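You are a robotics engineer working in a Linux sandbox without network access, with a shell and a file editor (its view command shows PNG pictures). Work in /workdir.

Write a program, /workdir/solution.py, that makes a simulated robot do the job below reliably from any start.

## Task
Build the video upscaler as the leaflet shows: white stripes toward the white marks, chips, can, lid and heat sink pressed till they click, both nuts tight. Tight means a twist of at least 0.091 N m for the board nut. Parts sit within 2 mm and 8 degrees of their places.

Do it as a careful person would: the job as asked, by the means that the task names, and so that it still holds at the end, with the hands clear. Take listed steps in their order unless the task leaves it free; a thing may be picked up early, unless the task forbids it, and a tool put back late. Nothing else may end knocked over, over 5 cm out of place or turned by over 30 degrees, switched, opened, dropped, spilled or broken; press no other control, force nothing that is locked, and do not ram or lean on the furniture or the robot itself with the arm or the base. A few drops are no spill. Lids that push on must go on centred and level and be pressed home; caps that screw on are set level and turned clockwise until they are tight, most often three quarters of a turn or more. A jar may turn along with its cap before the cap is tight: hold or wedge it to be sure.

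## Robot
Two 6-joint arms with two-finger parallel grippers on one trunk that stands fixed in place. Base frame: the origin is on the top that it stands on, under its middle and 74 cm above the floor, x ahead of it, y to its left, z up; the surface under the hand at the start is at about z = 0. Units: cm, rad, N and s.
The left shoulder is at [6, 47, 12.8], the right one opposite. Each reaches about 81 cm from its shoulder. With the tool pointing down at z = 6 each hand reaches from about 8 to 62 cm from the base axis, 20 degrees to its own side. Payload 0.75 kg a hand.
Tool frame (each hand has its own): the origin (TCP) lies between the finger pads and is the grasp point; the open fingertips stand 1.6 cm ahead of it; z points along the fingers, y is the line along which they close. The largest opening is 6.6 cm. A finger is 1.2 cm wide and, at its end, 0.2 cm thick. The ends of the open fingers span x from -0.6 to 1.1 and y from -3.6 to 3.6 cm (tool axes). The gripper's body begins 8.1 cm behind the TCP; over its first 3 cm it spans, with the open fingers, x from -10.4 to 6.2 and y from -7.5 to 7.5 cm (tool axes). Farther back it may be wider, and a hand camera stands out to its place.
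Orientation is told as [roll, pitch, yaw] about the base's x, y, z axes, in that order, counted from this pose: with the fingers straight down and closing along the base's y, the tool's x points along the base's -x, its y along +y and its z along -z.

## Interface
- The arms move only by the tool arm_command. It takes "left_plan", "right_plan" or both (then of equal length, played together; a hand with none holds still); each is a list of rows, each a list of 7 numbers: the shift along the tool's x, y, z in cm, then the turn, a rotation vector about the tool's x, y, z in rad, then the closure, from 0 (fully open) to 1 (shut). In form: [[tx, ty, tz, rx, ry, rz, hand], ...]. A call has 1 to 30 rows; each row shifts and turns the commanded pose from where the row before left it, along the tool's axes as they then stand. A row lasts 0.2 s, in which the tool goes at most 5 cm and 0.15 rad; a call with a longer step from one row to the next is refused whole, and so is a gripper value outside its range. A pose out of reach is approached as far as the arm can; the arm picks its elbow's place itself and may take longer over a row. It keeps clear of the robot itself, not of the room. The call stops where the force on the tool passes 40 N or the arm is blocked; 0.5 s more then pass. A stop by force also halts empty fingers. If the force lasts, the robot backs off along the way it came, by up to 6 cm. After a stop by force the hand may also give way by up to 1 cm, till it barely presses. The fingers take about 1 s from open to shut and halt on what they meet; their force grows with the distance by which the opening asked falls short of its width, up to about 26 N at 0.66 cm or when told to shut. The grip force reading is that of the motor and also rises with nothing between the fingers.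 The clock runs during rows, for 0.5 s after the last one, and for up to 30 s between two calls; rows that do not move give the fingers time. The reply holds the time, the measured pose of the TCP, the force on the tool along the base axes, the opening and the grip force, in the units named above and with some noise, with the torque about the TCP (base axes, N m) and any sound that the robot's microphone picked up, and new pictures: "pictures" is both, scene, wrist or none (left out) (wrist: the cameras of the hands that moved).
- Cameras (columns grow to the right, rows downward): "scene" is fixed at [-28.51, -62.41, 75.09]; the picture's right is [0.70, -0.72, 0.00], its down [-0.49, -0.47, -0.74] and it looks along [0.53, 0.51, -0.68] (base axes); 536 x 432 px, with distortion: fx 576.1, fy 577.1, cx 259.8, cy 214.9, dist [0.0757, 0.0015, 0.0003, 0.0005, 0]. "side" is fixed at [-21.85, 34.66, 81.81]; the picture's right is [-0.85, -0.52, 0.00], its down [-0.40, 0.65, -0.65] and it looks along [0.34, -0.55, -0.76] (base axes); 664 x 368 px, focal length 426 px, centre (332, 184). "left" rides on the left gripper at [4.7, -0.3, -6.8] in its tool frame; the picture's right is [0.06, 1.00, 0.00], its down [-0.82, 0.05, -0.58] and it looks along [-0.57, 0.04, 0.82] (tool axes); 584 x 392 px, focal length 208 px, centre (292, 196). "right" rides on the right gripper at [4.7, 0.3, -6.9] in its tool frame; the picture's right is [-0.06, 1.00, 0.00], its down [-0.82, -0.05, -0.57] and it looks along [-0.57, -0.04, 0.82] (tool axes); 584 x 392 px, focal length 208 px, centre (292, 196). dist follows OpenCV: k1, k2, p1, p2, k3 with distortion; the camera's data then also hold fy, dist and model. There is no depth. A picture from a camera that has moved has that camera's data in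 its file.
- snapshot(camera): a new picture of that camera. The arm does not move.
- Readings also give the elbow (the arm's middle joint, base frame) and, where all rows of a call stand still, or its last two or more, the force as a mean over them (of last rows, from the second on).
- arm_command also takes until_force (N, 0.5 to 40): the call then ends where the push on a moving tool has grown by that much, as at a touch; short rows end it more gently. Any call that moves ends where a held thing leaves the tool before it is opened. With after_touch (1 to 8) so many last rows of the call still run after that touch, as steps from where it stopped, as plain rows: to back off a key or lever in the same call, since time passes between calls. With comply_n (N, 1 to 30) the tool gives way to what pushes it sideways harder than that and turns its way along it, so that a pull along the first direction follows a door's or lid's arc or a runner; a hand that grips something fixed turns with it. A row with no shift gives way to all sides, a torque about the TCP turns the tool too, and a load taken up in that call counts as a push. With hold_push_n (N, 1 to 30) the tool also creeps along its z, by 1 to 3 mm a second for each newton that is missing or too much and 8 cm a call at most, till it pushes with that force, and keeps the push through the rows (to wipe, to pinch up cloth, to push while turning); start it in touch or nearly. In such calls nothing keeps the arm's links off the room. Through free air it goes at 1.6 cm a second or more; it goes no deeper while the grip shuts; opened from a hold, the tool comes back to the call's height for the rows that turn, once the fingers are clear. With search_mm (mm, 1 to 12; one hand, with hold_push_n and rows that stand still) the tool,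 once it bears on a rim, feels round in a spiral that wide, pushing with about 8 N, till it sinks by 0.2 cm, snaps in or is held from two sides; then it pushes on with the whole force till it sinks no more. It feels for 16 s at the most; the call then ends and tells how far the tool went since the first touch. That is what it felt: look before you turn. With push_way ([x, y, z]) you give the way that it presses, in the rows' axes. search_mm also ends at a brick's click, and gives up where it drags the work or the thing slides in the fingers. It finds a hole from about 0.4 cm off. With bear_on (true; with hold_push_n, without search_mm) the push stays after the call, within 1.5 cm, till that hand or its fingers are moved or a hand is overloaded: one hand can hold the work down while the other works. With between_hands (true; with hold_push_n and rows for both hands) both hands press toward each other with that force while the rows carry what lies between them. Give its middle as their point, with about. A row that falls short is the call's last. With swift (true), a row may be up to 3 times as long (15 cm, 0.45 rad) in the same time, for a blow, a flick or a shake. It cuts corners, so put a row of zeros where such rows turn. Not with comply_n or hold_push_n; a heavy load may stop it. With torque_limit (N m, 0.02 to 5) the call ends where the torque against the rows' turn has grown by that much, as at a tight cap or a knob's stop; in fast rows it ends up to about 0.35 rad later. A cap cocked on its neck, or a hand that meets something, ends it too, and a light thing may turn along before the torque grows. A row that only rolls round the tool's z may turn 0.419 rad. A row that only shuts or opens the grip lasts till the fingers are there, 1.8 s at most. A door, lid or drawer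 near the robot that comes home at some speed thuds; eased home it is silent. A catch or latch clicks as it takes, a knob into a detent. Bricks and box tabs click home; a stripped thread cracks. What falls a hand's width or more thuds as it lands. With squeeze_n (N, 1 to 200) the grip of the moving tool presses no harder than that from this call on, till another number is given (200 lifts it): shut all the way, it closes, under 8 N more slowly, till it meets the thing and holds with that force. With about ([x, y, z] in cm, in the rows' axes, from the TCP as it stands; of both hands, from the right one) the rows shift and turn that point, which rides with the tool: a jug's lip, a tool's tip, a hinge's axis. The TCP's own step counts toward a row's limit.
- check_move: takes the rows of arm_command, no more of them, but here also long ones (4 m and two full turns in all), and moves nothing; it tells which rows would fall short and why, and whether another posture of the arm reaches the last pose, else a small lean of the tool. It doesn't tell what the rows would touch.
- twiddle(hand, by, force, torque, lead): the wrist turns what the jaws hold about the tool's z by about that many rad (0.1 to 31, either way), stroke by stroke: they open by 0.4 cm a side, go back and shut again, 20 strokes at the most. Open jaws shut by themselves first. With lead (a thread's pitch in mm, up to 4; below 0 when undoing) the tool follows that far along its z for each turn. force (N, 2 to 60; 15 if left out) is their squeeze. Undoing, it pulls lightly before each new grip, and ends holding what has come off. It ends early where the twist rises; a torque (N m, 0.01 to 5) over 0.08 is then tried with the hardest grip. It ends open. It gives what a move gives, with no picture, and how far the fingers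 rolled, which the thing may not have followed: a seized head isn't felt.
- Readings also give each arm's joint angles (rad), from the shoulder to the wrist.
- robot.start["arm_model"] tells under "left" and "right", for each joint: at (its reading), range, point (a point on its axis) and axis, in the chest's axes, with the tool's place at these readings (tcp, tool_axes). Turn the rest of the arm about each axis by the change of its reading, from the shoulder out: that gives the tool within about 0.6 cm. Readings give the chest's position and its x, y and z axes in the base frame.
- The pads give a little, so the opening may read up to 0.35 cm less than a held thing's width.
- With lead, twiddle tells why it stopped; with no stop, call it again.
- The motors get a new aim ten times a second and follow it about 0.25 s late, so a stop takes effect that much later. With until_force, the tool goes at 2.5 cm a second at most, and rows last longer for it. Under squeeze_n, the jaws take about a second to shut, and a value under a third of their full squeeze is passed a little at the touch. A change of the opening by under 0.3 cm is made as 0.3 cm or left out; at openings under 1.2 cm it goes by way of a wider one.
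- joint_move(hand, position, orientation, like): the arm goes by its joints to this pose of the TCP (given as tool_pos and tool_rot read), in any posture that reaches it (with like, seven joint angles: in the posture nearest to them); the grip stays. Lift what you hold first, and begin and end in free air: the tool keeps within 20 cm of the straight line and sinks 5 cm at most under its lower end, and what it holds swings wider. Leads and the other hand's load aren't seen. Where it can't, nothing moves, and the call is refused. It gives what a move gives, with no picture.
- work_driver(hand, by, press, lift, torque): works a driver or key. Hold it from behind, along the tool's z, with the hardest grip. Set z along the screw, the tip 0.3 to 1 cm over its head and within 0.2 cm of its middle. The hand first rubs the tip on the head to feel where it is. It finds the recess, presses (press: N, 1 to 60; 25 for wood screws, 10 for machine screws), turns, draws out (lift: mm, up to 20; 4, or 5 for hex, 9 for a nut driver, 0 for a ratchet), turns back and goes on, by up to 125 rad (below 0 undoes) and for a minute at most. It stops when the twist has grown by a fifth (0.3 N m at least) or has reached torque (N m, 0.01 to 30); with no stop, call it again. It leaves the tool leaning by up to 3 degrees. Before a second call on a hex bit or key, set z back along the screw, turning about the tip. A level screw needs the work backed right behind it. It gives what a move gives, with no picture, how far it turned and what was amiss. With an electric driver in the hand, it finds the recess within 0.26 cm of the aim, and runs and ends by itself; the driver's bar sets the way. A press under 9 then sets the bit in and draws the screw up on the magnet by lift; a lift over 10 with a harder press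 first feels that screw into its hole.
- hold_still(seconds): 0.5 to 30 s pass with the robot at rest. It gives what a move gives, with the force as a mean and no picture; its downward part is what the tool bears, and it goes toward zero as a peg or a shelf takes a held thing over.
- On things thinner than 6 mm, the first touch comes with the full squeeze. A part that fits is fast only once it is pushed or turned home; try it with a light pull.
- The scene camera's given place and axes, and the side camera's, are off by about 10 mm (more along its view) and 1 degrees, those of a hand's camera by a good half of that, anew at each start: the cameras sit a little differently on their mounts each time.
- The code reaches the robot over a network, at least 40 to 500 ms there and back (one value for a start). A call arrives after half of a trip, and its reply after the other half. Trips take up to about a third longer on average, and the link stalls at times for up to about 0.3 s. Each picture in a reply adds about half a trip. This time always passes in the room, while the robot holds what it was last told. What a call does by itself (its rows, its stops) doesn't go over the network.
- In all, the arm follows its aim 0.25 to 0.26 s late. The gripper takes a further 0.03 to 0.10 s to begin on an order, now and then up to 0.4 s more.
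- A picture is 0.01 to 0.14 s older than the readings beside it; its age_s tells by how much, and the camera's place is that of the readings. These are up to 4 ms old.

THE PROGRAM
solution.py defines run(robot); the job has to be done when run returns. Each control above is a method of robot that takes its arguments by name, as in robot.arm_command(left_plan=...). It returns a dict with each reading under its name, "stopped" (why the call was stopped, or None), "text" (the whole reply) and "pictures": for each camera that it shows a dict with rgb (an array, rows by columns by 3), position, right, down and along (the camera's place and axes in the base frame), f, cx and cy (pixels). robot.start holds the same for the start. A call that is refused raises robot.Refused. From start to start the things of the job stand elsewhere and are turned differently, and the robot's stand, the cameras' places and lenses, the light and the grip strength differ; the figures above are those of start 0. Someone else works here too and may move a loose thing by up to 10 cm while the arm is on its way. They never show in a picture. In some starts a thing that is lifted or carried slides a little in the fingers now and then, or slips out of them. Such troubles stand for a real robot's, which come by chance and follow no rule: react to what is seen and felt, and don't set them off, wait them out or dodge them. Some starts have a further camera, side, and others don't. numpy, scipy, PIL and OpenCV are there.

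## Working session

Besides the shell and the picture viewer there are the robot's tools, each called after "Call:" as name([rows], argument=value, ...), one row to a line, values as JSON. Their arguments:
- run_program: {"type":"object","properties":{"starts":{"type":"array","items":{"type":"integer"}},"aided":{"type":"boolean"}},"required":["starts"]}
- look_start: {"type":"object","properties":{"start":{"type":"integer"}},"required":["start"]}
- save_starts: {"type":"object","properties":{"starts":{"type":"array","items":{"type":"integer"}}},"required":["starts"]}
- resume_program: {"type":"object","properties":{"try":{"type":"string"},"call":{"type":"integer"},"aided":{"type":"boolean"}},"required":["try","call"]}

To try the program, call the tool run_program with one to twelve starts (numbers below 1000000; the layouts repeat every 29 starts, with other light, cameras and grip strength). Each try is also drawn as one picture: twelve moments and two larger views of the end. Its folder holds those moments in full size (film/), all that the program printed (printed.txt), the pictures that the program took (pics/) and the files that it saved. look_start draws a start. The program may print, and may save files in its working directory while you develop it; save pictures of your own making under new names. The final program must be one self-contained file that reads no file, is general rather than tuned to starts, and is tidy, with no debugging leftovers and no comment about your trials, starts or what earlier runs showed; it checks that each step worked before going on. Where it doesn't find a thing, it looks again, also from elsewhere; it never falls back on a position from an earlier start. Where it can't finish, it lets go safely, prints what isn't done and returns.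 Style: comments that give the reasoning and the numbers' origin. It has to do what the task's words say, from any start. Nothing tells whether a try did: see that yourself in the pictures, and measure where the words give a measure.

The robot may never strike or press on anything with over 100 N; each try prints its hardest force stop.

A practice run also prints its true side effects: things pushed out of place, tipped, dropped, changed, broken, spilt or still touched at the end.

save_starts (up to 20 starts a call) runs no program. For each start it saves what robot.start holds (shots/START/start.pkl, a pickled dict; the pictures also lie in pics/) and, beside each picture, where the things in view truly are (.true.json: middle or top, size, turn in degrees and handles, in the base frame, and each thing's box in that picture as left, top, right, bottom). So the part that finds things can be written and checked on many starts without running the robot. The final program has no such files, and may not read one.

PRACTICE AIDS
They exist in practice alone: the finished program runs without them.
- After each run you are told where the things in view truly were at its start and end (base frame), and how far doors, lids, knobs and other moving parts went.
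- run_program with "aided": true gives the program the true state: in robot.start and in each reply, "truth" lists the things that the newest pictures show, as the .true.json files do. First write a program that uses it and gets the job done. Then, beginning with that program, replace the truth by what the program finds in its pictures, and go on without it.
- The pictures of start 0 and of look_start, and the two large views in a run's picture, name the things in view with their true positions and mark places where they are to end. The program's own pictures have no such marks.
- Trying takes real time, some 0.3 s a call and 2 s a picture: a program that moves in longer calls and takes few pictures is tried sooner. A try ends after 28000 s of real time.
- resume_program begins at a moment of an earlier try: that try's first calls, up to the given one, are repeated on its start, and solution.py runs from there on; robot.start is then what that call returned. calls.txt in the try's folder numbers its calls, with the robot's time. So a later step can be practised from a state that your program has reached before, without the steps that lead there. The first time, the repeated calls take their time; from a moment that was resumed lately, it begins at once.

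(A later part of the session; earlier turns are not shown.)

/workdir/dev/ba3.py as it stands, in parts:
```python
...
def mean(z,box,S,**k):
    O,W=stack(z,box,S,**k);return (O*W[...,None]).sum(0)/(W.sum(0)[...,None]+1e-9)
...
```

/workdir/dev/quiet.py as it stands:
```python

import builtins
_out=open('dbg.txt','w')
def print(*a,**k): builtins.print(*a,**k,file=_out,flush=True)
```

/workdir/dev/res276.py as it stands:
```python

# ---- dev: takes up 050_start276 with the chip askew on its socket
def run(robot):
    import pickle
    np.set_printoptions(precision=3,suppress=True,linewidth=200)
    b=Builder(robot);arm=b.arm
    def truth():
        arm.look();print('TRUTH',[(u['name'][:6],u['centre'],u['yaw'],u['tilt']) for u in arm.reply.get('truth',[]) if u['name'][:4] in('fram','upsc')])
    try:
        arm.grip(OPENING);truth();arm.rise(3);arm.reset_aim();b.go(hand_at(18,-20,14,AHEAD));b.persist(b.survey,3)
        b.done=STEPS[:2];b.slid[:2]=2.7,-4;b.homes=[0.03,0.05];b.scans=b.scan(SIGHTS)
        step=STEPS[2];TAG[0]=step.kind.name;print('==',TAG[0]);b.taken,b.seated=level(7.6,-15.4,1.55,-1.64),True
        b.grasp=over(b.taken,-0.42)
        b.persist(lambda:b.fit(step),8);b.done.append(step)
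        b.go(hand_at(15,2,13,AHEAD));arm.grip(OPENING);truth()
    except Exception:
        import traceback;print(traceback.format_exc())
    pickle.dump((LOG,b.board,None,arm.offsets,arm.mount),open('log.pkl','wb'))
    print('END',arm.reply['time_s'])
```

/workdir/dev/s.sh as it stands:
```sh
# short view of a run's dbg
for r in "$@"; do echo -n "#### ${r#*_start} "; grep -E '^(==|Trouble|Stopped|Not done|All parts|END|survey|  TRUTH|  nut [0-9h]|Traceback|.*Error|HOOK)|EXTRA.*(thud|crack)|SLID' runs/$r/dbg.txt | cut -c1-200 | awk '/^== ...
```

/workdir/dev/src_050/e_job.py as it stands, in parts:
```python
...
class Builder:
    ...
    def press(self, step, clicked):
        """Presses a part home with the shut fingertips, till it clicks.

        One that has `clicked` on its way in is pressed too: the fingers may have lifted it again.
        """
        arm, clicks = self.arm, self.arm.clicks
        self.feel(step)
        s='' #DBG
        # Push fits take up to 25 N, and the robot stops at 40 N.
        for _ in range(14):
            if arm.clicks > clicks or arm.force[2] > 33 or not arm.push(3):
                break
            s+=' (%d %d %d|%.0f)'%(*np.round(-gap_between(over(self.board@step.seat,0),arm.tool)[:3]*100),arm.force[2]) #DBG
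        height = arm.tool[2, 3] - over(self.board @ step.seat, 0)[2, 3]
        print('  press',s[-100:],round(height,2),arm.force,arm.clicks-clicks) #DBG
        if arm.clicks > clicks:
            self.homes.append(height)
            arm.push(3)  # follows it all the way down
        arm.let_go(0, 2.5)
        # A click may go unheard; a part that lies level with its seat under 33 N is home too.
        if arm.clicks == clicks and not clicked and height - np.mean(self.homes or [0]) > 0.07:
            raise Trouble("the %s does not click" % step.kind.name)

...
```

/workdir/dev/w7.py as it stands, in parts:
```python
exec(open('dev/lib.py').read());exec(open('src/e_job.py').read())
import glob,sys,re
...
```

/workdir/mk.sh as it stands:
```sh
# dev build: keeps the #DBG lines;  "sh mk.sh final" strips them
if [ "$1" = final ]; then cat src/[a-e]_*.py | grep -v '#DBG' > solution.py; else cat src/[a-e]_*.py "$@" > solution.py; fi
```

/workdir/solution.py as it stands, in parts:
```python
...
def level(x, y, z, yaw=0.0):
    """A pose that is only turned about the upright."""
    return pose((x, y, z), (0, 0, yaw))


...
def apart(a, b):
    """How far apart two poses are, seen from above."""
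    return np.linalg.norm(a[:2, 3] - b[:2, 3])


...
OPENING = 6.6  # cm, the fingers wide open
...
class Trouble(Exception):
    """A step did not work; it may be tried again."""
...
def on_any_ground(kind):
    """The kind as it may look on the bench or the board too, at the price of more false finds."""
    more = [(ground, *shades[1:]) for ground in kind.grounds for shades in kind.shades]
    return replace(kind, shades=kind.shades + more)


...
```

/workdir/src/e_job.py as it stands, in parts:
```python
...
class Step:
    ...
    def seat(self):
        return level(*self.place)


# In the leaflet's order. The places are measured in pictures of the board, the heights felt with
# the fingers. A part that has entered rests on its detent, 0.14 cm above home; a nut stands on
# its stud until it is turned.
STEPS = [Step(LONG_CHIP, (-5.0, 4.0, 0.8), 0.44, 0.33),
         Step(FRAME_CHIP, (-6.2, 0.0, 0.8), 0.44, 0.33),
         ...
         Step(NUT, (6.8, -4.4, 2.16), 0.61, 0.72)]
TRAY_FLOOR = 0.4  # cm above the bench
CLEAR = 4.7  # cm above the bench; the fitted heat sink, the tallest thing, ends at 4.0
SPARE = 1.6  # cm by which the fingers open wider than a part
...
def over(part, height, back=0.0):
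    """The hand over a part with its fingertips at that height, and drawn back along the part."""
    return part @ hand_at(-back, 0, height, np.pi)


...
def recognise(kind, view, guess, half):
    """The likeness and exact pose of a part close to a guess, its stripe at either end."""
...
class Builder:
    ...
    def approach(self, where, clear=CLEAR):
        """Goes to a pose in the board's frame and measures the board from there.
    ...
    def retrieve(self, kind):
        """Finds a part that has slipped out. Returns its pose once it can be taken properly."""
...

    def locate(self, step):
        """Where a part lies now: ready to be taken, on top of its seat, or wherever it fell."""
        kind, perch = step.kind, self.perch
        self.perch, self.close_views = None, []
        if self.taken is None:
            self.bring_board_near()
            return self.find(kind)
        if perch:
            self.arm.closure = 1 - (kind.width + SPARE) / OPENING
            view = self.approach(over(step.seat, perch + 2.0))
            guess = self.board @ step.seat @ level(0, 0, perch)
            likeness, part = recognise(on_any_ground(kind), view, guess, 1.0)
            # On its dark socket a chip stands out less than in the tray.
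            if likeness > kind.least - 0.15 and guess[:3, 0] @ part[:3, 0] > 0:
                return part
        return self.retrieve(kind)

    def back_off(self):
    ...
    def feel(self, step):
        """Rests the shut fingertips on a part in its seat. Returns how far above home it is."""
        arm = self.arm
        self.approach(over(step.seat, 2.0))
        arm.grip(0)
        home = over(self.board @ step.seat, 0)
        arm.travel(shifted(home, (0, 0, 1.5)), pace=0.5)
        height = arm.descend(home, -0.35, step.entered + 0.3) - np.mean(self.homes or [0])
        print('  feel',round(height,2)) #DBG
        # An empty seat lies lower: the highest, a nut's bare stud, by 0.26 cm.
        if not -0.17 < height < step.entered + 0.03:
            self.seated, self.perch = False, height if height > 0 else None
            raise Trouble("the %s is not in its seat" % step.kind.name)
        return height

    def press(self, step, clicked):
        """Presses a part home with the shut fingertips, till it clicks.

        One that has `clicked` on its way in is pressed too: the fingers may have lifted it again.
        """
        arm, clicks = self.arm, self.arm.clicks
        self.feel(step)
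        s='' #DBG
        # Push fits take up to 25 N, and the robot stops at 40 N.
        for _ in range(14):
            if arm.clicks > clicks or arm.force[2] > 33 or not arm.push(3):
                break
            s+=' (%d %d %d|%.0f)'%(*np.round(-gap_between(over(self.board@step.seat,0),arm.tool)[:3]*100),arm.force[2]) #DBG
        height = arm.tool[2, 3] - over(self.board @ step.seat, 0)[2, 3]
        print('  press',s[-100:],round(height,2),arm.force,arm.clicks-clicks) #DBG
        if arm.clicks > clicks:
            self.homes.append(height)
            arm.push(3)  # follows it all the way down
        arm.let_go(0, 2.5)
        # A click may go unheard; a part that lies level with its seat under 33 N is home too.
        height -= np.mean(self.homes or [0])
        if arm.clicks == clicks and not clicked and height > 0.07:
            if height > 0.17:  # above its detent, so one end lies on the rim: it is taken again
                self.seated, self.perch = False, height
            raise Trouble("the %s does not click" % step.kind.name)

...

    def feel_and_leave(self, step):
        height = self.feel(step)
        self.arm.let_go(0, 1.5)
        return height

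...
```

```bash
cd /workdir; grep -n -A12 "== clock" runs/032_start121/dbg.txt | grep -E "feel|Trouble|press" | cut -c1-200; grep -E "Trouble" runs/032_start121/dbg.txt runs/038_start156/dbg.txt | head -5; python3 - <<'E'
p='src/e_job.py';s=open(p).read()
def rep(a,b):
    global s
    assert s.count(a)==1,a
    s=s.replace(a,b)
rep('''        height -= np.mean(self.homes or [0])
        if arm.clicks == clicks and not clicked and height > 0.07:
            if height > 0.17:  # above its detent, so one end lies on the rim: it is taken again
                self.seated, self.perch = False, height
''','''        if arm.clicks == clicks and not clicked and height - np.mean(self.homes or [0]) > 0.07:
''')
rep('''    def locate(self, step):
''','''    def see_at_seat(self, step, height):
        """The pose of a part that lies at its seat, that high above home; None if none is seen."""
        kind = step.kind
        self.arm.closure = 1 - (kind.width + SPARE) / OPENING
        view = self.approach(over(step.seat, height + 2.0))
        guess = self.board @ step.seat @ level(0, 0, height)
        likeness, part = recognise(on_any_ground(kind), view, guess, 1.0)
        # On its dark socket a chip stands out less than in the tray.
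        return part if likeness > kind.least - 0.15 and guess[:3, 0] @ part[:3, 0] > 0 else None

    def locate(self, step):
''')
rep('''        if perch:
            self.arm.closure = 1 - (kind.width + SPARE) / OPENING
            view = self.approach(over(step.seat, perch + 2.0))
            guess = self.board @ step.seat @ level(0, 0, perch)
            likeness, part = recognise(on_any_ground(kind), view, guess, 1.0)
            # On its dark socket a chip stands out less than in the tray.
            if likeness > kind.least - 0.15 and guess[:3, 0] @ part[:3, 0] > 0:
                return part
        return self.retrieve(kind)
''','''        part = self.see_at_seat(step, perch) if perch else None
        return self.retrieve(kind) if part is None else part
''')
rep('''        """Rests the shut fingertips on a part in its seat. Returns how far above home it is."""
        arm = self.arm
        self.approach(over(step.seat, 2.0))
''','''        """Rests the shut fingertips on the part below them. Returns how far above home it is."""
        arm = self.arm
''')
rep('''        arm, clicks = self.arm, self.arm.clicks
        self.feel(step)
''','''        arm, clicks = self.arm, self.arm.clicks
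        part = self.see_at_seat(step, DETENT)
        height = self.feel(step)
        # Tilted, with one end on the rim, a part feels no higher than on its detent. But it is
        # seen beside its place, while one that has entered is seen within 0.07 cm of it.
        print('  beside',part is not None and round(apart(part, self.board @ step.seat),2)) #DBG
        if not clicked and part is not None and apart(part, self.board @ step.seat) > 0.15:
            self.seated, self.perch = False, max(height, DETENT)
            raise Trouble("the %s lies askew on its seat" % step.kind.name)
''')
rep('''    def feel_and_leave(self, step):
''','''    def feel_and_leave(self, step):
        self.approach(over(step.seat, 2.0))
''')
rep('''# the fingers. A part that has entered rests on its detent, 0.14 cm above home; a nut stands on
# its stud until it is turned.
''','''# the fingers. A nut stands on its stud until it is turned.
''')
rep('''TRAY_FLOOR = 0.4  # cm above the bench
''','''DETENT = 0.14  # cm above home, where a part that has entered rests until it is pressed
TRAY_FLOOR = 0.4  # cm above the bench
''')
open(p,'w').write(s)
E
grep -n "self.feel(" src/e_job.py; sh mk.sh dev/quiet.py dev/res276.py; python3 -c "import ast;ast.parse(open('solution.py').read())"
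```

```text
74-  feel 0.34
runs/032_start121/dbg.txt:Trouble: the frame store chip has slid in the fingers
runs/032_start121/dbg.txt:Trouble: the clock can is not in its seat
runs/032_start121/dbg.txt:Trouble: the board nut is not in the fingers
runs/038_start156/dbg.txt:Trouble: the frame store chip has slid in the fingers
runs/038_start156/dbg.txt:Trouble: the frame store chip is not in its seat
570:        height = self.feel(step)
639:        height = self.feel(step)
```

Call:
resume_program(try="050_start276", call=263, aided=true)

```text
start 276: the program ran to its end; ended at 523 s after 130 calls; force stops 0; side effects: none; picture: runs/054_start276/film.png
truly, at the start (base frame, cm): upscaler board middle [13.9, 4.3, 1.7], turned -94.0 degrees; output board middle [7.2, -27.6, 1.1], turned -94.0 degrees; long scaler chip middle [17.0, -17.1, 1.2], turned -94.0 degrees; frame store chip middle [12.5, -15.7, 1.2], turned -94.0 degrees; frame store chip middle [7.9, -15.4, 1.2], turned -94.0 degrees; clock can middle [3.5, -14.9, 1.3], turned -94.0 degrees; shield lid middle [3.9, -20.9, 0.8], turned -94.0 degrees; heat sink middle [9.5, -21.3, 1.5], turned -94.0 degrees; board nut middle [16.7, -24.1, 1.0], turned -94.0 degrees; board nut middle [16.3, -29.2, 1.0], turned -94.0 degrees; chip tray middle [10.0, -21.6, 0.7], turned -94.0 degrees
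truly, at the end (base frame, cm): upscaler board middle [16.6, 0.3, 1.7], turned -91.0 degrees; output board middle [7.2, -27.6, 1.1], turned -94.0 degrees; long scaler chip middle [20.7, 5.3, 1.9], turned -91.0 degrees; frame store chip middle [16.7, 6.5, 1.9], turned -91.0 degrees; frame store chip middle [12.7, 6.6, 1.9], turned -91.0 degrees; clock can middle [3.5, -14.9, 1.3], turned -94.0 degrees; shield lid middle [3.9, -20.9, 0.8], turned -94.0 degrees; heat sink middle [9.5, -21.3, 1.5], turned -94.0 degrees; board nut middle [16.7, -24.1, 1.0], turned -94.0 degrees; board nut middle [16.3, -29.2, 1.0], turned -94.0 degrees; leaflet middle [35.8, 4.5, 13.3], turned -93.0 degrees; chip tray middle [10.0, -21.6, 0.7], turned -94.0 degrees
```

```bash
cd /workdir; cut -c1-260 runs/054_start276/dbg.txt | tail -24
```

```text
 recog 0.75 205 0.73 [12.513  6.875  2.388] -91.7
  down 17  (3 25 173|0) (1 27 158|2) (8 13 131|-0) (3 11 128|0) (1 9 126|2) (3 -10 98|2) (1 -11 87|1) (0 -11 86|0) (0 -8 85|0) (-1 -9 78|1) (-1 -2 64|1) (-1 -4 52|0) (-2 2 36|1) (-1 6 26|1) (-2 10 24|5) (-2 10 23|6) (-1 11 22|11) (-1 10 21|13) [-4.  3. -1.]
  feel 0.17
  beside 0.31
Trouble: the frame store chip lies askew on its seat
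  TRUTH 430.9 [('upscal', [16.6, 0.3, 1.7], -91.0, 0), ('frame ', [16.7, 6.5, 1.9], -91.0, 0), ('frame ', [12.8, 6.9, 2.1], -91.0, 7)]
  reset [ 0.    0.01  0.04 -0.   -0.   -0.  ] None
  board 21 [-0.01   0.018  0.015  0.    -0.     0.   ]
 recog 0.75 215 0.69 [12.536  6.929  2.381] -91.4
 roomy [1.6, 0.9] [np.int64(0), np.int64(0), np.int64(0)]
  down 12  (-2 -2 122|1) (0 8 122|0) (1 8 99|-2) (2 8 99|1) (1 17 98|3) (2 12 75|1) (2 6 55|2) (4 0 39|2) (4 1 36|2) (2 1 19|1) (1 2 15|2) (1 7 13|1) (0 4 1|1) [-5.  0. -3.]
 pick z 2.38 closing [-0.063 -0.047  0.002] held [-0.025  0.016  0.013  0.002 -0.005 -0.   ] 0.78 1.49
  board 22 [ 0.002 -0.026  0.031 -0.001  0.001 -0.001]
  in hand [0.001] 0.78 1.49 
  down 21  (-5 -1 169|-1) (-5 -1 170|-1) (0 -2 113|-1) (0 -2 114|-0) (1 2 114|-0) (0 3 108|1) (2 -1 93|0) (2 0 93|-0) (-1 -2 99|-0) (0 -1 100|0) (0 1 99|1) (0 11 102|2) (1 12 92|1) (1 7 74|2) (0 4 57|2) (0 -7 34|2) (0 -8 30|1) (1 -8 30|1) (1 1 29|1) (0 6 26|1)
  board 21 [ 0.009  0.004  0.012  0.    -0.     0.   ]
 recog 0.71 207 0.73 [12.453  6.565  2.349] -91.6
  down 7  (5 -18 79|0) (1 -3 51|1) (0 -2 49|2) (-7 1 33|1) (-7 1 18|4) (-6 4 18|3) (-6 4 17|8) (-5 5 17|9) [-7.  0.  0.]
  feel 0.13
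  beside 0.01
   EXTRA 509.3 snap None
  press  (-5 4 17|11) (-4 2 17|8) (-3 2 16|12) (-2 2 16|15) (-7 -2 6|16) 0.06 [-0.46 -2.   16.29] 1
TRUTH [('upscal', [16.6, 0.3, 1.7], -91.0, 0), ('frame ', [16.7, 6.5, 1.9], -91.0, 0), ('frame ', [12.7, 6.6, 1.9], -91.0, 0)]
END 523.0
```

```bash
cd /workdir; sh mk.sh dev/quiet.py
```

```text
(no output)
```

Call:
run_program(starts=[285,286,287,288,289,293,305,300])

```text
start 285: the program ran to its end; ended at 1472 s after 971 calls; force stops 0; side effects: none; picture: runs/055_start285/film.png
truly, at the start (base frame, cm): upscaler board middle [18.5, 1.4, 1.7], turned -126.0 degrees; output board middle [9.0, -30.9, 1.1], turned -88.0 degrees; long scaler chip middle [17.6, -19.4, 1.2], turned -88.0 degrees; frame store chip middle [13.0, -18.5, 1.2], turned -88.0 degrees; frame store chip middle [8.4, -18.7, 1.2], turned -88.0 degrees; clock can middle [4.0, -18.6, 1.3], turned -88.0 degrees; shield lid middle [5.0, -24.6, 0.8], turned -88.0 degrees; heat sink middle [10.6, -24.4, 1.5], turned -88.0 degrees; board nut middle [18.1, -26.4, 1.0], turned -88.0 degrees; board nut middle [18.2, -31.6, 1.0], turned -88.0 degrees; chip tray middle [11.2, -24.6, 0.7], turned -88.0 degrees; leaflet middle [42.5, -5.5, 13.3], turned -93.0 degrees
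truly, at the end (base frame, cm): upscaler board middle [19.9, -1.1, 1.7], turned -121.0 degrees; output board middle [16.4, -7.1, 3.0], turned -121.0 degrees; long scaler chip middle [25.9, 1.1, 1.9], turned -121.0 degrees; frame store chip middle [23.1, 4.2, 1.9], turned -121.0 degrees; frame store chip middle [19.7, 6.2, 1.9], turned -121.0 degrees; clock can middle [16.5, 1.4, 2.0], turned -122.0 degrees; shield lid middle [19.8, -0.9, 1.8], turned -121.0 degrees; heat sink middle [22.8, -4.5, 2.9], turned -121.0 degrees; board nut middle [31.7, -8.1, 0.7], turned 113.0 degrees; board nut middle [12.1, -25.6, 2.8], turned 59.0 degrees; chip tray middle [9.0, -16.2, 2.6], turned -66.0 degrees; leaflet middle [42.5, -5.5, 13.3], turned -93.0 degrees

start 286: the program ran to its end; ended at 1475 s after 993 calls; force stops 0; side effects: none; picture: runs/055_start286/film.png
truly, at the start (base frame, cm): upscaler board middle [15.0, -0.2, 1.7], turned -97.0 degrees; output board middle [11.0, -31.5, 1.1], turned -98.0 degrees; long scaler chip middle [21.4, -21.6, 1.2], turned -98.0 degrees; frame store chip middle [17.0, -20.0, 1.2], turned -98.0 degrees; frame store chip middle [12.4, -19.4, 1.2], turned -98.0 degrees; clock can middle [8.1, -18.6, 1.3], turned -98.0 degrees; shield lid middle [8.1, -24.6, 0.8], turned -98.0 degrees; heat sink middle [13.6, -25.4, 1.5], turned -98.0 degrees; board nut middle [20.7, -28.6, 1.0], turned -98.0 degrees; board nut middle [19.9, -33.8, 1.0], turned -98.0 degrees; chip tray middle [14.2, -25.7, 0.7], turned -98.0 degrees
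truly, at the end (base frame, cm): upscaler board middle [16.8, -0.1, 1.7], turned -93.0 degrees; output board middle [16.5, -6.9, 2.9], turned -93.0 degrees; long scaler chip middle [21.1, 4.6, 1.9], turned -93.0 degrees; frame store chip middle [17.1, 6.1, 1.9], turned -93.0 degrees; frame store chip middle [13.1, 6.3, 1.9], turned -93.0 degrees; clock can middle [12.6, 0.5, 2.0], turned -94.0 degrees; shield lid middle [16.6, 0.1, 1.8], turned -93.0 degrees; heat sink middle [20.9, -1.8, 2.9], turned -93.0 degrees; board nut middle [20.8, -7.2, 3.0], turned -112.0 degrees; board nut middle [12.0, -6.7, 3.0], turned -106.0 degrees; chip tray middle [14.1, -25.7, 0.7], turned -98.0 degrees; leaflet middle [40.0, 0.2, 13.3], turned -89.0 degrees

start 287: the program ran to its end; ended at 1423 s after 937 calls; force stops 0; side effects: none; picture: runs/055_start287/film.png
truly, at the start (base frame, cm): upscaler board middle [15.5, -0.9, 1.7], turned -83.0 degrees; output board middle [9.8, -31.2, 1.1], turned -86.0 degrees; long scaler chip middle [17.9, -19.4, 1.2], turned -86.0 degrees; frame store chip middle [13.3, -18.7, 1.2], turned -86.0 degrees; frame store chip middle [8.7, -19.0, 1.2], turned -86.0 degrees; clock can middle [4.3, -19.1, 1.3], turned -86.0 degrees; shield lid middle [5.5, -25.1, 0.8], turned -86.0 degrees; heat sink middle [11.1, -24.7, 1.5], turned -86.0 degrees; board nut middle [18.6, -26.3, 1.0], turned -86.0 degrees; board nut middle [19.0, -31.5, 1.0], turned -86.0 degrees; chip tray middle [11.7, -24.8, 0.7], turned -86.0 degrees; leaflet middle [41.0, -2.3, 13.3], turned -77.0 degrees
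truly, at the end (base frame, cm): upscaler board middle [15.5, -0.6, 1.7], turned -84.0 degrees; output board middle [16.1, -7.3, 2.9], turned -84.0 degrees; long scaler chip middle [18.9, 4.8, 1.9], turned -84.0 degrees; frame store chip middle [14.8, 5.6, 1.9], turned -84.0 degrees; frame store chip middle [10.8, 5.1, 1.9], turned -84.0 degrees; clock can middle [11.3, -0.7, 2.0], turned -83.0 degrees; shield lid middle [15.2, -0.4, 1.8], turned -84.0 degrees; heat sink middle [19.8, -1.6, 2.9], turned -83.0 degrees; board nut middle [20.6, -6.9, 3.0], turned -92.0 degrees; board nut middle [11.8, -7.8, 3.0], turned -83.0 degrees; chip tray middle [11.8, -24.8, 0.7], turned -86.0 degrees; leaflet middle [41.0, -2.3, 13.3], turned -77.0 degrees

start 288: the program ran to its end; ended at 995 s after 703 calls; force stops 0; side effects: none; picture: runs/055_start288/film.png
truly, at the start (base frame, cm): upscaler board middle [13.7, 7.4, 1.7], turned -85.0 degrees; output board middle [6.1, -27.8, 1.1], turned -84.0 degrees; long scaler chip middle [13.9, -15.8, 1.2], turned -84.0 degrees; frame store chip middle [9.2, -15.2, 1.2], turned -84.0 degrees; frame store chip middle [4.7, -15.7, 1.2], turned -84.0 degrees; clock can middle [0.3, -16.0, 1.3], turned -84.0 degrees; shield lid middle [1.7, -21.8, 0.8], turned -84.0 degrees; heat sink middle [7.3, -21.3, 1.5], turned -84.0 degrees; board nut middle [14.8, -22.7, 1.0], turned -84.0 degrees; board nut middle [15.4, -27.9, 1.0], turned -84.0 degrees; leaflet middle [36.5, 4.4, 13.3], turned -96.0 degrees; chip tray middle [7.9, -21.4, 0.7], turned -84.0 degrees
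truly, at the end (base frame, cm): upscaler board middle [16.9, 1.5, 1.7], turned -81.0 degrees; output board middle [6.1, -27.8, 1.1], turned -84.0 degrees; long scaler chip middle [20.1, 7.0, 1.9], turned -81.0 degrees; frame store chip middle [15.9, 7.6, 1.9], turned -81.0 degrees; frame store chip middle [12.0, 7.0, 1.9], turned -81.0 degrees; clock can middle [0.3, -16.0, 1.3], turned -84.0 degrees; shield lid middle [1.7, -21.8, 0.8], turned -84.0 degrees; heat sink middle [7.3, -21.3, 1.5], turned -84.0 degrees; board nut middle [14.8, -22.7, 1.0], turned -84.0 degrees; board nut middle [15.4, -27.9, 1.0], turned -84.0 degrees; chip tray middle [7.9, -21.4, 0.7], turned -84.0 degrees; leaflet middle [37.0, 4.1, 13.3], turned -95.0 degrees

start 289: the program ran to its end; ended at 1280 s after 1011 calls; force stops 0; side effects: none; picture: runs/055_start289/film.png
truly, at the start (base frame, cm): upscaler board middle [18.3, 5.1, 1.7], turned -110.0 degrees; output board middle [8.5, -30.4, 1.1], turned -107.0 degrees; long scaler chip middle [20.3, -22.3, 1.2], turned -107.0 degrees; frame store chip middle [16.2, -20.0, 1.2], turned -107.0 degrees; frame store chip middle [11.8, -18.7, 1.2], turned -107.0 degrees; clock can middle [7.7, -17.2, 1.3], turned -107.0 degrees; shield lid middle [6.7, -23.2, 0.8], turned -107.0 degrees; heat sink middle [12.1, -24.8, 1.5], turned -107.0 degrees; board nut middle [18.5, -29.0, 1.0], turned -107.0 degrees; board nut middle [17.0, -34.0, 1.0], turned -107.0 degrees; chip tray middle [12.6, -25.2, 0.7], turned -107.0 degrees; leaflet middle [42.2, -2.7, 13.3], turned -97.0 degrees
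truly, at the end (base frame, cm): upscaler board middle [18.5, 5.0, 1.7], turned -108.0 degrees; output board middle [16.4, -1.4, 2.9], turned -109.0 degrees; long scaler chip middle [23.9, 8.4, 1.9], turned -108.0 degrees; frame store chip middle [20.5, 10.8, 1.9], turned -109.0 degrees; frame store chip middle [16.7, 12.1, 1.9], turned -108.0 degrees; clock can middle [14.7, 6.7, 2.0], turned -108.0 degrees; shield lid middle [18.4, 5.2, 1.8], turned -108.0 degrees; heat sink middle [22.1, 2.3, 2.9], turned -109.0 degrees; board nut middle [12.2, -0.1, 3.0], turned -117.0 degrees; board nut middle [20.6, -2.9, 3.0], turned -129.0 degrees; chip tray middle [12.5, -25.1, 0.7], turned -107.0 degrees; leaflet middle [42.2, -2.7, 13.3], turned -97.0 degrees

start 293: the program ran to its end; ended at 1397 s after 1002 calls; force stops 0; side effects: none; picture: runs/055_start293/film.png
truly, at the start (base frame, cm): upscaler board middle [18.8, 2.0, 1.7], turned -87.0 degrees; output board middle [12.8, -31.5, 1.1], turned -89.0 degrees; long scaler chip middle [21.6, -20.2, 1.2], turned -89.0 degrees; frame store chip middle [17.0, -19.3, 1.2], turned -89.0 degrees; frame store chip middle [12.4, -19.4, 1.2], turned -89.0 degrees; clock can middle [8.0, -19.2, 1.3], turned -89.0 degrees; shield lid middle [8.9, -25.2, 0.8], turned -89.0 degrees; heat sink middle [14.5, -25.1, 1.5], turned -89.0 degrees; board nut middle [21.9, -27.2, 1.0], turned -89.0 degrees; board nut middle [22.0, -32.4, 1.0], turned -89.0 degrees; leaflet middle [41.7, -1.9, 13.3], turned -91.0 degrees; chip tray middle [15.1, -25.3, 0.7], turned -89.0 degrees
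truly, at the end (base frame, cm): upscaler board middle [18.4, 0.7, 1.7], turned -88.0 degrees; output board middle [18.5, -6.1, 2.9], turned -88.0 degrees; long scaler chip middle [22.2, 5.9, 1.9], turned -88.0 degrees; frame store chip middle [14.1, 6.8, 1.9], turned -87.0 degrees; frame store chip middle [18.1, 6.9, 1.9], turned -88.0 degrees; clock can middle [14.1, 1.0, 2.0], turned -88.0 degrees; shield lid middle [18.1, 0.9, 1.8], turned -88.0 degrees; heat sink middle [22.6, -0.5, 2.9], turned -88.0 degrees; board nut middle [23.0, -5.9, 3.0], turned -96.0 degrees; board nut middle [14.2, -6.2, 3.0], turned -92.0 degrees; chip tray middle [15.1, -25.3, 0.7], turned -89.0 degrees; leaflet middle [41.7, -1.9, 13.3], turned -91.0 degrees

start 305: the program ran to its end; ended at 1410 s after 1068 calls; force stops 0; side effects: none; picture: runs/055_start305/film.png
truly, at the start (base frame, cm): upscaler board middle [13.9, 4.3, 1.7], turned -94.0 degrees; output board middle [7.2, -27.6, 1.1], turned -94.0 degrees; long scaler chip middle [17.0, -17.1, 1.2], turned -94.0 degrees; frame store chip middle [12.5, -15.7, 1.2], turned -94.0 degrees; frame store chip middle [7.9, -15.4, 1.2], turned -94.0 degrees; clock can middle [3.5, -14.9, 1.3], turned -94.0 degrees; shield lid middle [3.9, -20.9, 0.8], turned -94.0 degrees; heat sink middle [9.5, -21.3, 1.5], turned -94.0 degrees; board nut middle [16.7, -24.1, 1.0], turned -94.0 degrees; board nut middle [16.3, -29.2, 1.0], turned -94.0 degrees; chip tray middle [10.0, -21.6, 0.7], turned -94.0 degrees; leaflet middle [35.8, 4.6, 13.3], turned -93.0 degrees
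truly, at the end (base frame, cm): upscaler board middle [14.4, 4.4, 1.7], turned -92.0 degrees; output board middle [14.1, -2.3, 2.9], turned -92.0 degrees; long scaler chip middle [18.6, 9.2, 1.9], turned -92.0 degrees; frame store chip middle [14.7, 10.6, 1.9], turned -92.0 degrees; frame store chip middle [10.7, 10.8, 1.9], turned -92.0 degrees; clock can middle [10.3, 5.0, 2.0], turned -93.0 degrees; shield lid middle [14.2, 4.6, 1.8], turned -92.0 degrees; heat sink middle [18.6, 2.8, 2.9], turned -92.0 degrees; board nut middle [9.7, -2.2, 3.0], turned -92.0 degrees; board nut middle [18.5, -2.6, 3.0], turned -92.0 degrees; chip tray middle [10.1, -21.6, 0.7], turned -94.0 degrees; leaflet middle [35.8, 4.6, 13.3], turned -93.0 degrees

start 300: the program ran to its end; ended at 1375 s after 1007 calls; force stops 0; side effects: none; picture: runs/055_start300/film.png
truly, at the start (base frame, cm): upscaler board middle [15.2, -1.0, 1.7], turned -98.0 degrees; output board middle [9.9, -31.8, 1.1], turned -92.0 degrees; long scaler chip middle [19.3, -20.9, 1.2], turned -92.0 degrees; frame store chip middle [14.8, -19.7, 1.2], turned -92.0 degrees; frame store chip middle [10.2, -19.6, 1.2], turned -92.0 degrees; clock can middle [5.8, -19.2, 1.3], turned -92.0 degrees; shield lid middle [6.3, -25.2, 0.8], turned -92.0 degrees; heat sink middle [11.9, -25.4, 1.5], turned -92.0 degrees; board nut middle [19.2, -27.9, 1.0], turned -92.0 degrees; board nut middle [19.0, -33.1, 1.0], turned -92.0 degrees; chip tray middle [12.5, -25.7, 0.7], turned -92.0 degrees
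truly, at the end (base frame, cm): upscaler board middle [17.4, 0.3, 1.7], turned -96.0 degrees; output board middle [16.7, -6.4, 2.9], turned -96.0 degrees; long scaler chip middle [21.9, 4.9, 1.9], turned -96.0 degrees; frame store chip middle [18.0, 6.5, 1.9], turned -96.0 degrees; frame store chip middle [14.1, 6.9, 1.9], turned -96.0 degrees; clock can middle [13.3, 1.1, 2.0], turned -96.0 degrees; shield lid middle [17.3, 0.6, 1.8], turned -96.0 degrees; heat sink middle [21.5, -1.5, 2.9], turned -96.0 degrees; board nut middle [21.2, -6.8, 3.0], turned -100.0 degrees; board nut middle [12.4, -6.0, 3.0], turned -100.0 degrees; chip tray middle [12.5, -25.6, 0.7], turned -92.0 degrees; leaflet middle [42.3, -2.0, 13.3], turned -88.0 degrees
```

```bash
cd /workdir; sh dev/s.sh $(ls runs | grep ^055) | cut -c1-260; grep -c REGRIP runs/055*/dbg.txt; grep -h beside runs/055*/dbg.txt | sort | uniq -c
```

```text
#### 285 (7 0.14 0.67) lo fr fr cl sh he ou bo Trouble: the board nut is not in the fingers
  TRUTH 1014.3 []
Trouble: the board nut is not in its seat
  TRUTH 1058.1 []
Trouble: the fingers do not get hold of the stray board nut
  TRUTH 1162.9 []
Trouble: the fingers do not get hold of the stray board nut
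Trouble: the fingers do not get hold of the stray board nut
   EXTRA 1377.1 thud None
Trouble: the stray board nut cannot be put right
Trouble: the stray board nut cannot be put right
Trouble: the stray board nut cannot be put right
Stopped: 8 tries have failed
Not done: board nut, board nut
END 1471.4
#### 286 (7 0.17 0.74) lo fr <slid -0.257> fr cl sh he ou bo <slid -0.266> [n16 h0.01 t0.112] bo [n16 h-0.0 t0.141] OK END 1475.1
#### 287 (7 0.16 0.66) lo fr fr cl sh he ou bo [n16 h-0.02 t0.135] bo [n16 h-0.01 t0.128] OK END 1422.5
#### 288 (7 0.2 0.7) lo fr fr cl Trouble: the hand does not get where it should
  TRUTH 429.8 []
Trouble: the hand does not get where it should
  TRUTH 590.6 []
Trouble: the hand does not get where it should
  TRUTH 625.9 []
Trouble: it found no way there; nothing moved
Trouble: the hand does not get where it should
Trouble: the hand does not get where it should
Trouble: the hand does not get where it should
Trouble: the hand does not get where it should
Stopped: 8 tries have failed
Not done: clock can, shield lid, heat sink, output board, board nut, board nut
END 995.1
#### 289 (7 0.11 0.71) lo fr fr cl sh he ou bo [n16 h0.02 t0.124] bo [n16 h0.05 t0.125] OK END 1279.8
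#### 293 (6 0.15 0.76) lo fr fr cl sh he ou bo [n16 h-0.04 t0.137] bo <slid -0.122> [n16 h0.0 t0.131] OK END 1396.4
#### 300 (7 0.13 0.82) lo fr fr cl sh he <slid -0.229> ou bo [n16 h-0.01 t0.124] bo [n16 h-0.01 t0.129] OK END 1375.1
#### 305 (7 0.13 0.71) lo fr fr cl sh he ou <slid -0.389> bo <slid -0.077> [n16 h0.01 t0.129] bo [n16 h-0.03 t0.137] OK END 1410.3
runs/055_start285/dbg.txt:2
runs/055_start286/dbg.txt:0
runs/055_start287/dbg.txt:0
runs/055_start288/dbg.txt:3
runs/055_start289/dbg.txt:0
runs/055_start293/dbg.txt:0
runs/055_start300/dbg.txt:0
runs/055_start305/dbg.txt:2
      1   beside 0.0
      8   beside 0.01
      7   beside 0.02
     11   beside 0.03
     10   beside 0.04
      7   beside 0.05
      1   beside 0.06
```

View /workdir/runs/055_start285/film.png

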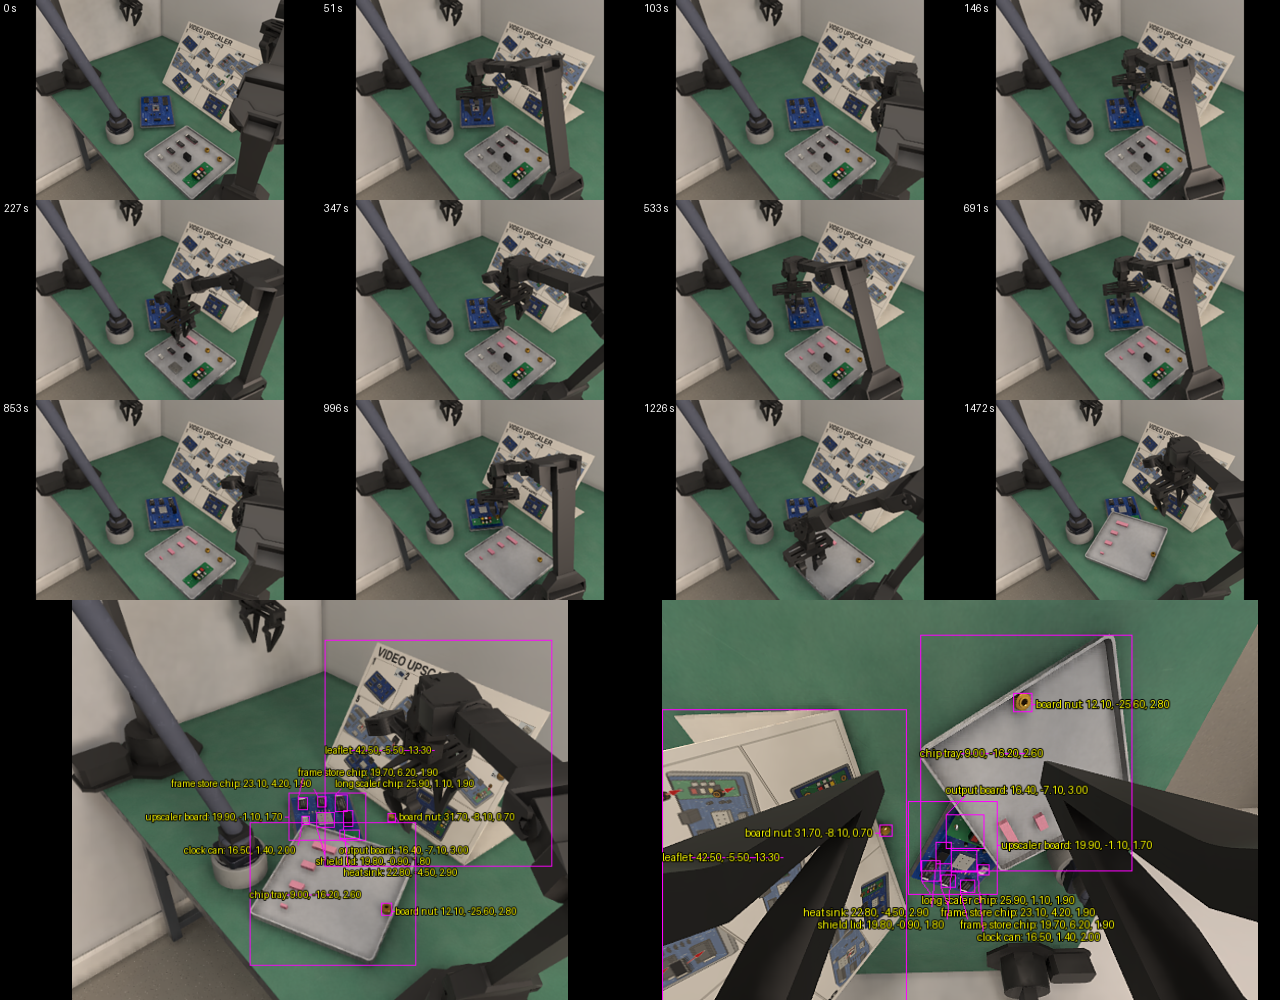

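View /workdir/runs/055_start288/film.png

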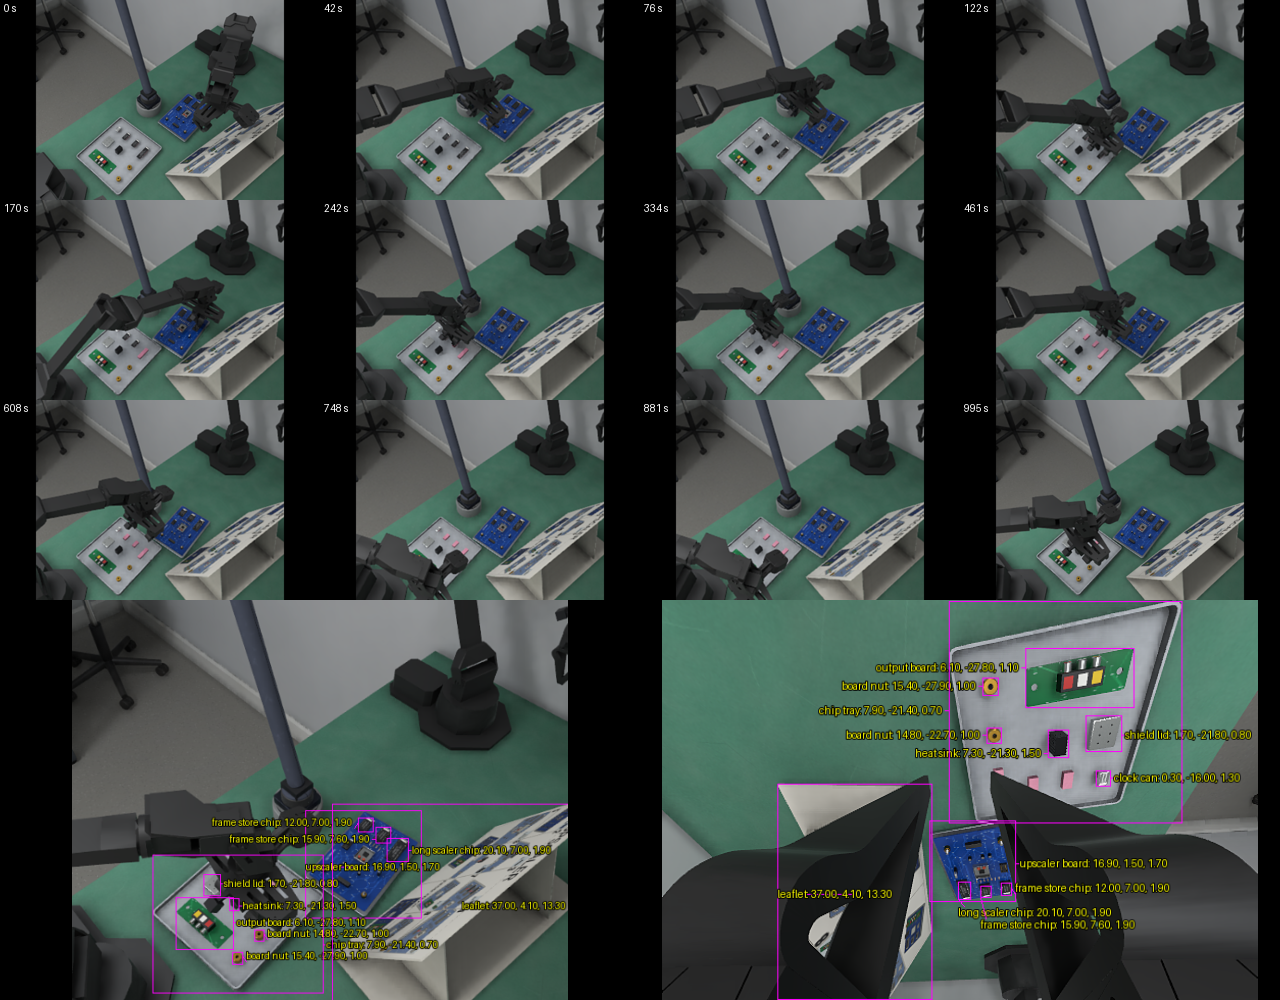

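```bash
cd /workdir; awk '/^== board/{n++} n>=1' runs/055_start285/dbg.txt | grep -v '^  down' | cut -c1-230 | head -90
```

```text
== board nut 924.2
 cand board nut 1.18 [ 17.9 -26.2] -90 | 1.16 [ 18.1 -31.3] -90 | 1.13 [ 17.9 -26.1] -90 | 1.13 [ 18.1 -31.3] -90 | 1.11 [ 17.9 -26.1] -90
 recog 0.92 -55 0.91 [ 17.964 -26.175   1.6  ] -90.0
 recog 0.92 -33 0.98 [ 18.003 -26.161   1.6  ] -90.0
 recog 0.92 -34 0.98 [ 18.002 -26.171   1.623] -90.0
 roomy [1.6, 0.9] [np.int64(0), np.int64(0), np.int64(0)]
 pick z 1.62 closing [ 0.006 -0.06  -0.003] held [-0.025 -0.018  0.058 -0.004  0.001 -0.   ] 0.93 1.39
  board 34 [-0.034 -0.035 -0.017  0.003  0.002  0.   ]
  in hand [0.] 0.94 1.39 
Trouble: the board nut is not in the fingers
  TRUTH 1014.3 []
  reset [ 0.01   0.04   0.041  0.001 -0.    -0.001] None
  board 31 [-0.008  0.024 -0.001  0.002 -0.     0.001]
  feel -0.36
Trouble: the board nut is not in its seat
  TRUTH 1058.1 []
  reset [ 0.02   0.04   0.04   0.002 -0.001 -0.   ] None
 changes 7 [ 18.1 -25.9   0.7] -89
 cand board nut 1.16 [ 18.1 -31.4] -90 | 1.13 [ 18.2 -31.3] -90
  fetch 2.6 False 0.79
  fetch 2.38 False 0.79
  fetch 2.16 False 0.79
  fetch 1.94 False 0.79
  fetch 1.72 False 0.79
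  fetch 1.5 False 0.79
  fetch 1.28 False 0.79
  fetch 1.06 False 0.79
  fetch 0.84 False 0.79
  fetch 0.62 False 0.79
  fetch 0.4 False 1.04
  fetch 0.18 True 0.95
Trouble: the fingers do not get hold of the stray board nut
  TRUTH 1162.9 []
  reset [ 0.026 -0.003  0.027 -0.001 -0.004 -0.001] None
 changes 328 [  1.9 -25.2   0.7] 83 | 119 [ 21.5 -26.9   0.7] -89 | 19 [ 17.8 -31.2   0.7] -6 | 9 [ 16.6 -19.3   0.7] -88
 cand board nut 1.16 [ 17.7 -31.2] -90 | 1.12 [ 17.6 -31.2] -90
  fetch 2.6 False 0.79
  fetch 2.38 False 0.79
  fetch 2.16 False 1.01
  fetch 1.94 False 0.99
  fetch 1.72 False 0.99
  fetch 1.5 False 0.97
  fetch 1.28 False 0.97
  fetch 1.06 True 0.88
Trouble: the fingers do not get hold of the stray board nut
  TRUTH 1249.8 []
  reset [-0.05   0.048  0.01   0.001 -0.    -0.   ] None
 changes 127 [ 21.9 -24.8   0.7] -89 | 56 [  0.7 -24.1   0.7] -88 | 27 [ 18.3 -31.1   0.7] 0 | 27 [ 17.  -19.1   0.7] -88
 cand board nut 1.16 [ 18.3 -31.3] -90 | 1.13 [ 18.2 -31.2] -90
  fetch 2.6 False 0.95
  fetch 2.38 False 0.94
  fetch 2.16 False 0.86
  fetch 1.94 False 0.92
  fetch 1.72 False 0.83
  fetch 1.5 False 0.86
  fetch 1.28 False 0.94
  fetch 1.06 False 0.88
  fetch 0.84 False 0.95
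  fetch 0.62 False 0.92
  fetch 0.4 False 1.03
  fetch 0.18 True 1.06
Trouble: the fingers do not get hold of the stray board nut
  TRUTH 1357.9 []
  reset [ 0.04  -0.011  0.019  0.    -0.002  0.001] None
  SHORT [14.  -7.  14.6] [-2.153  0.902  0.005  0.013  0.021 -0.021]
  reset [ 0.038 -0.053 -0.068 -0.005 -0.005  0.034] None
  SHORT [14.  -7.  14.6] [-2.159  0.899  0.087  0.017  0.03  -0.033]
   EXTRA 1377.1 thud None
 changes 3071 [ 6.6 -9.5  1. ] 16 | 2615 [ 13.1 -29.2   0.7] 23 | 62 [ 17.7 -18.1   0.7] 87 | 41 [  8.7 -18.1   0.7] -85
 cand board nut 1.09 [ 11.8 -24.6] -90 | 0.99 [ 11.8 -25.2] -90
Trouble: the stray board nut cannot be put right
  TRUTH 1398.3 []
  reset [ 0.009 -0.04   0.027 -0.002 -0.002 -0.001] None
 changes 
 cand board nut 1.09 [ 11.8 -24.6] -90 | 0.99 [ 11.9 -25.2] -90
Trouble: the stray board nut cannot be put right
  TRUTH 1433.5 []
  reset [ 0.03  -0.02   0.039  0.    -0.002 -0.001] None
 changes 
 cand board nut 1.09 [ 11.8 -24.6] -90 | 0.98 [ 11.8 -25.3] -90
Trouble: the stray board nut cannot be put right
  TRUTH 1468.7 []
Stopped: 8 tries have failed
Not done: board nut, board nut
END 1471.4
```

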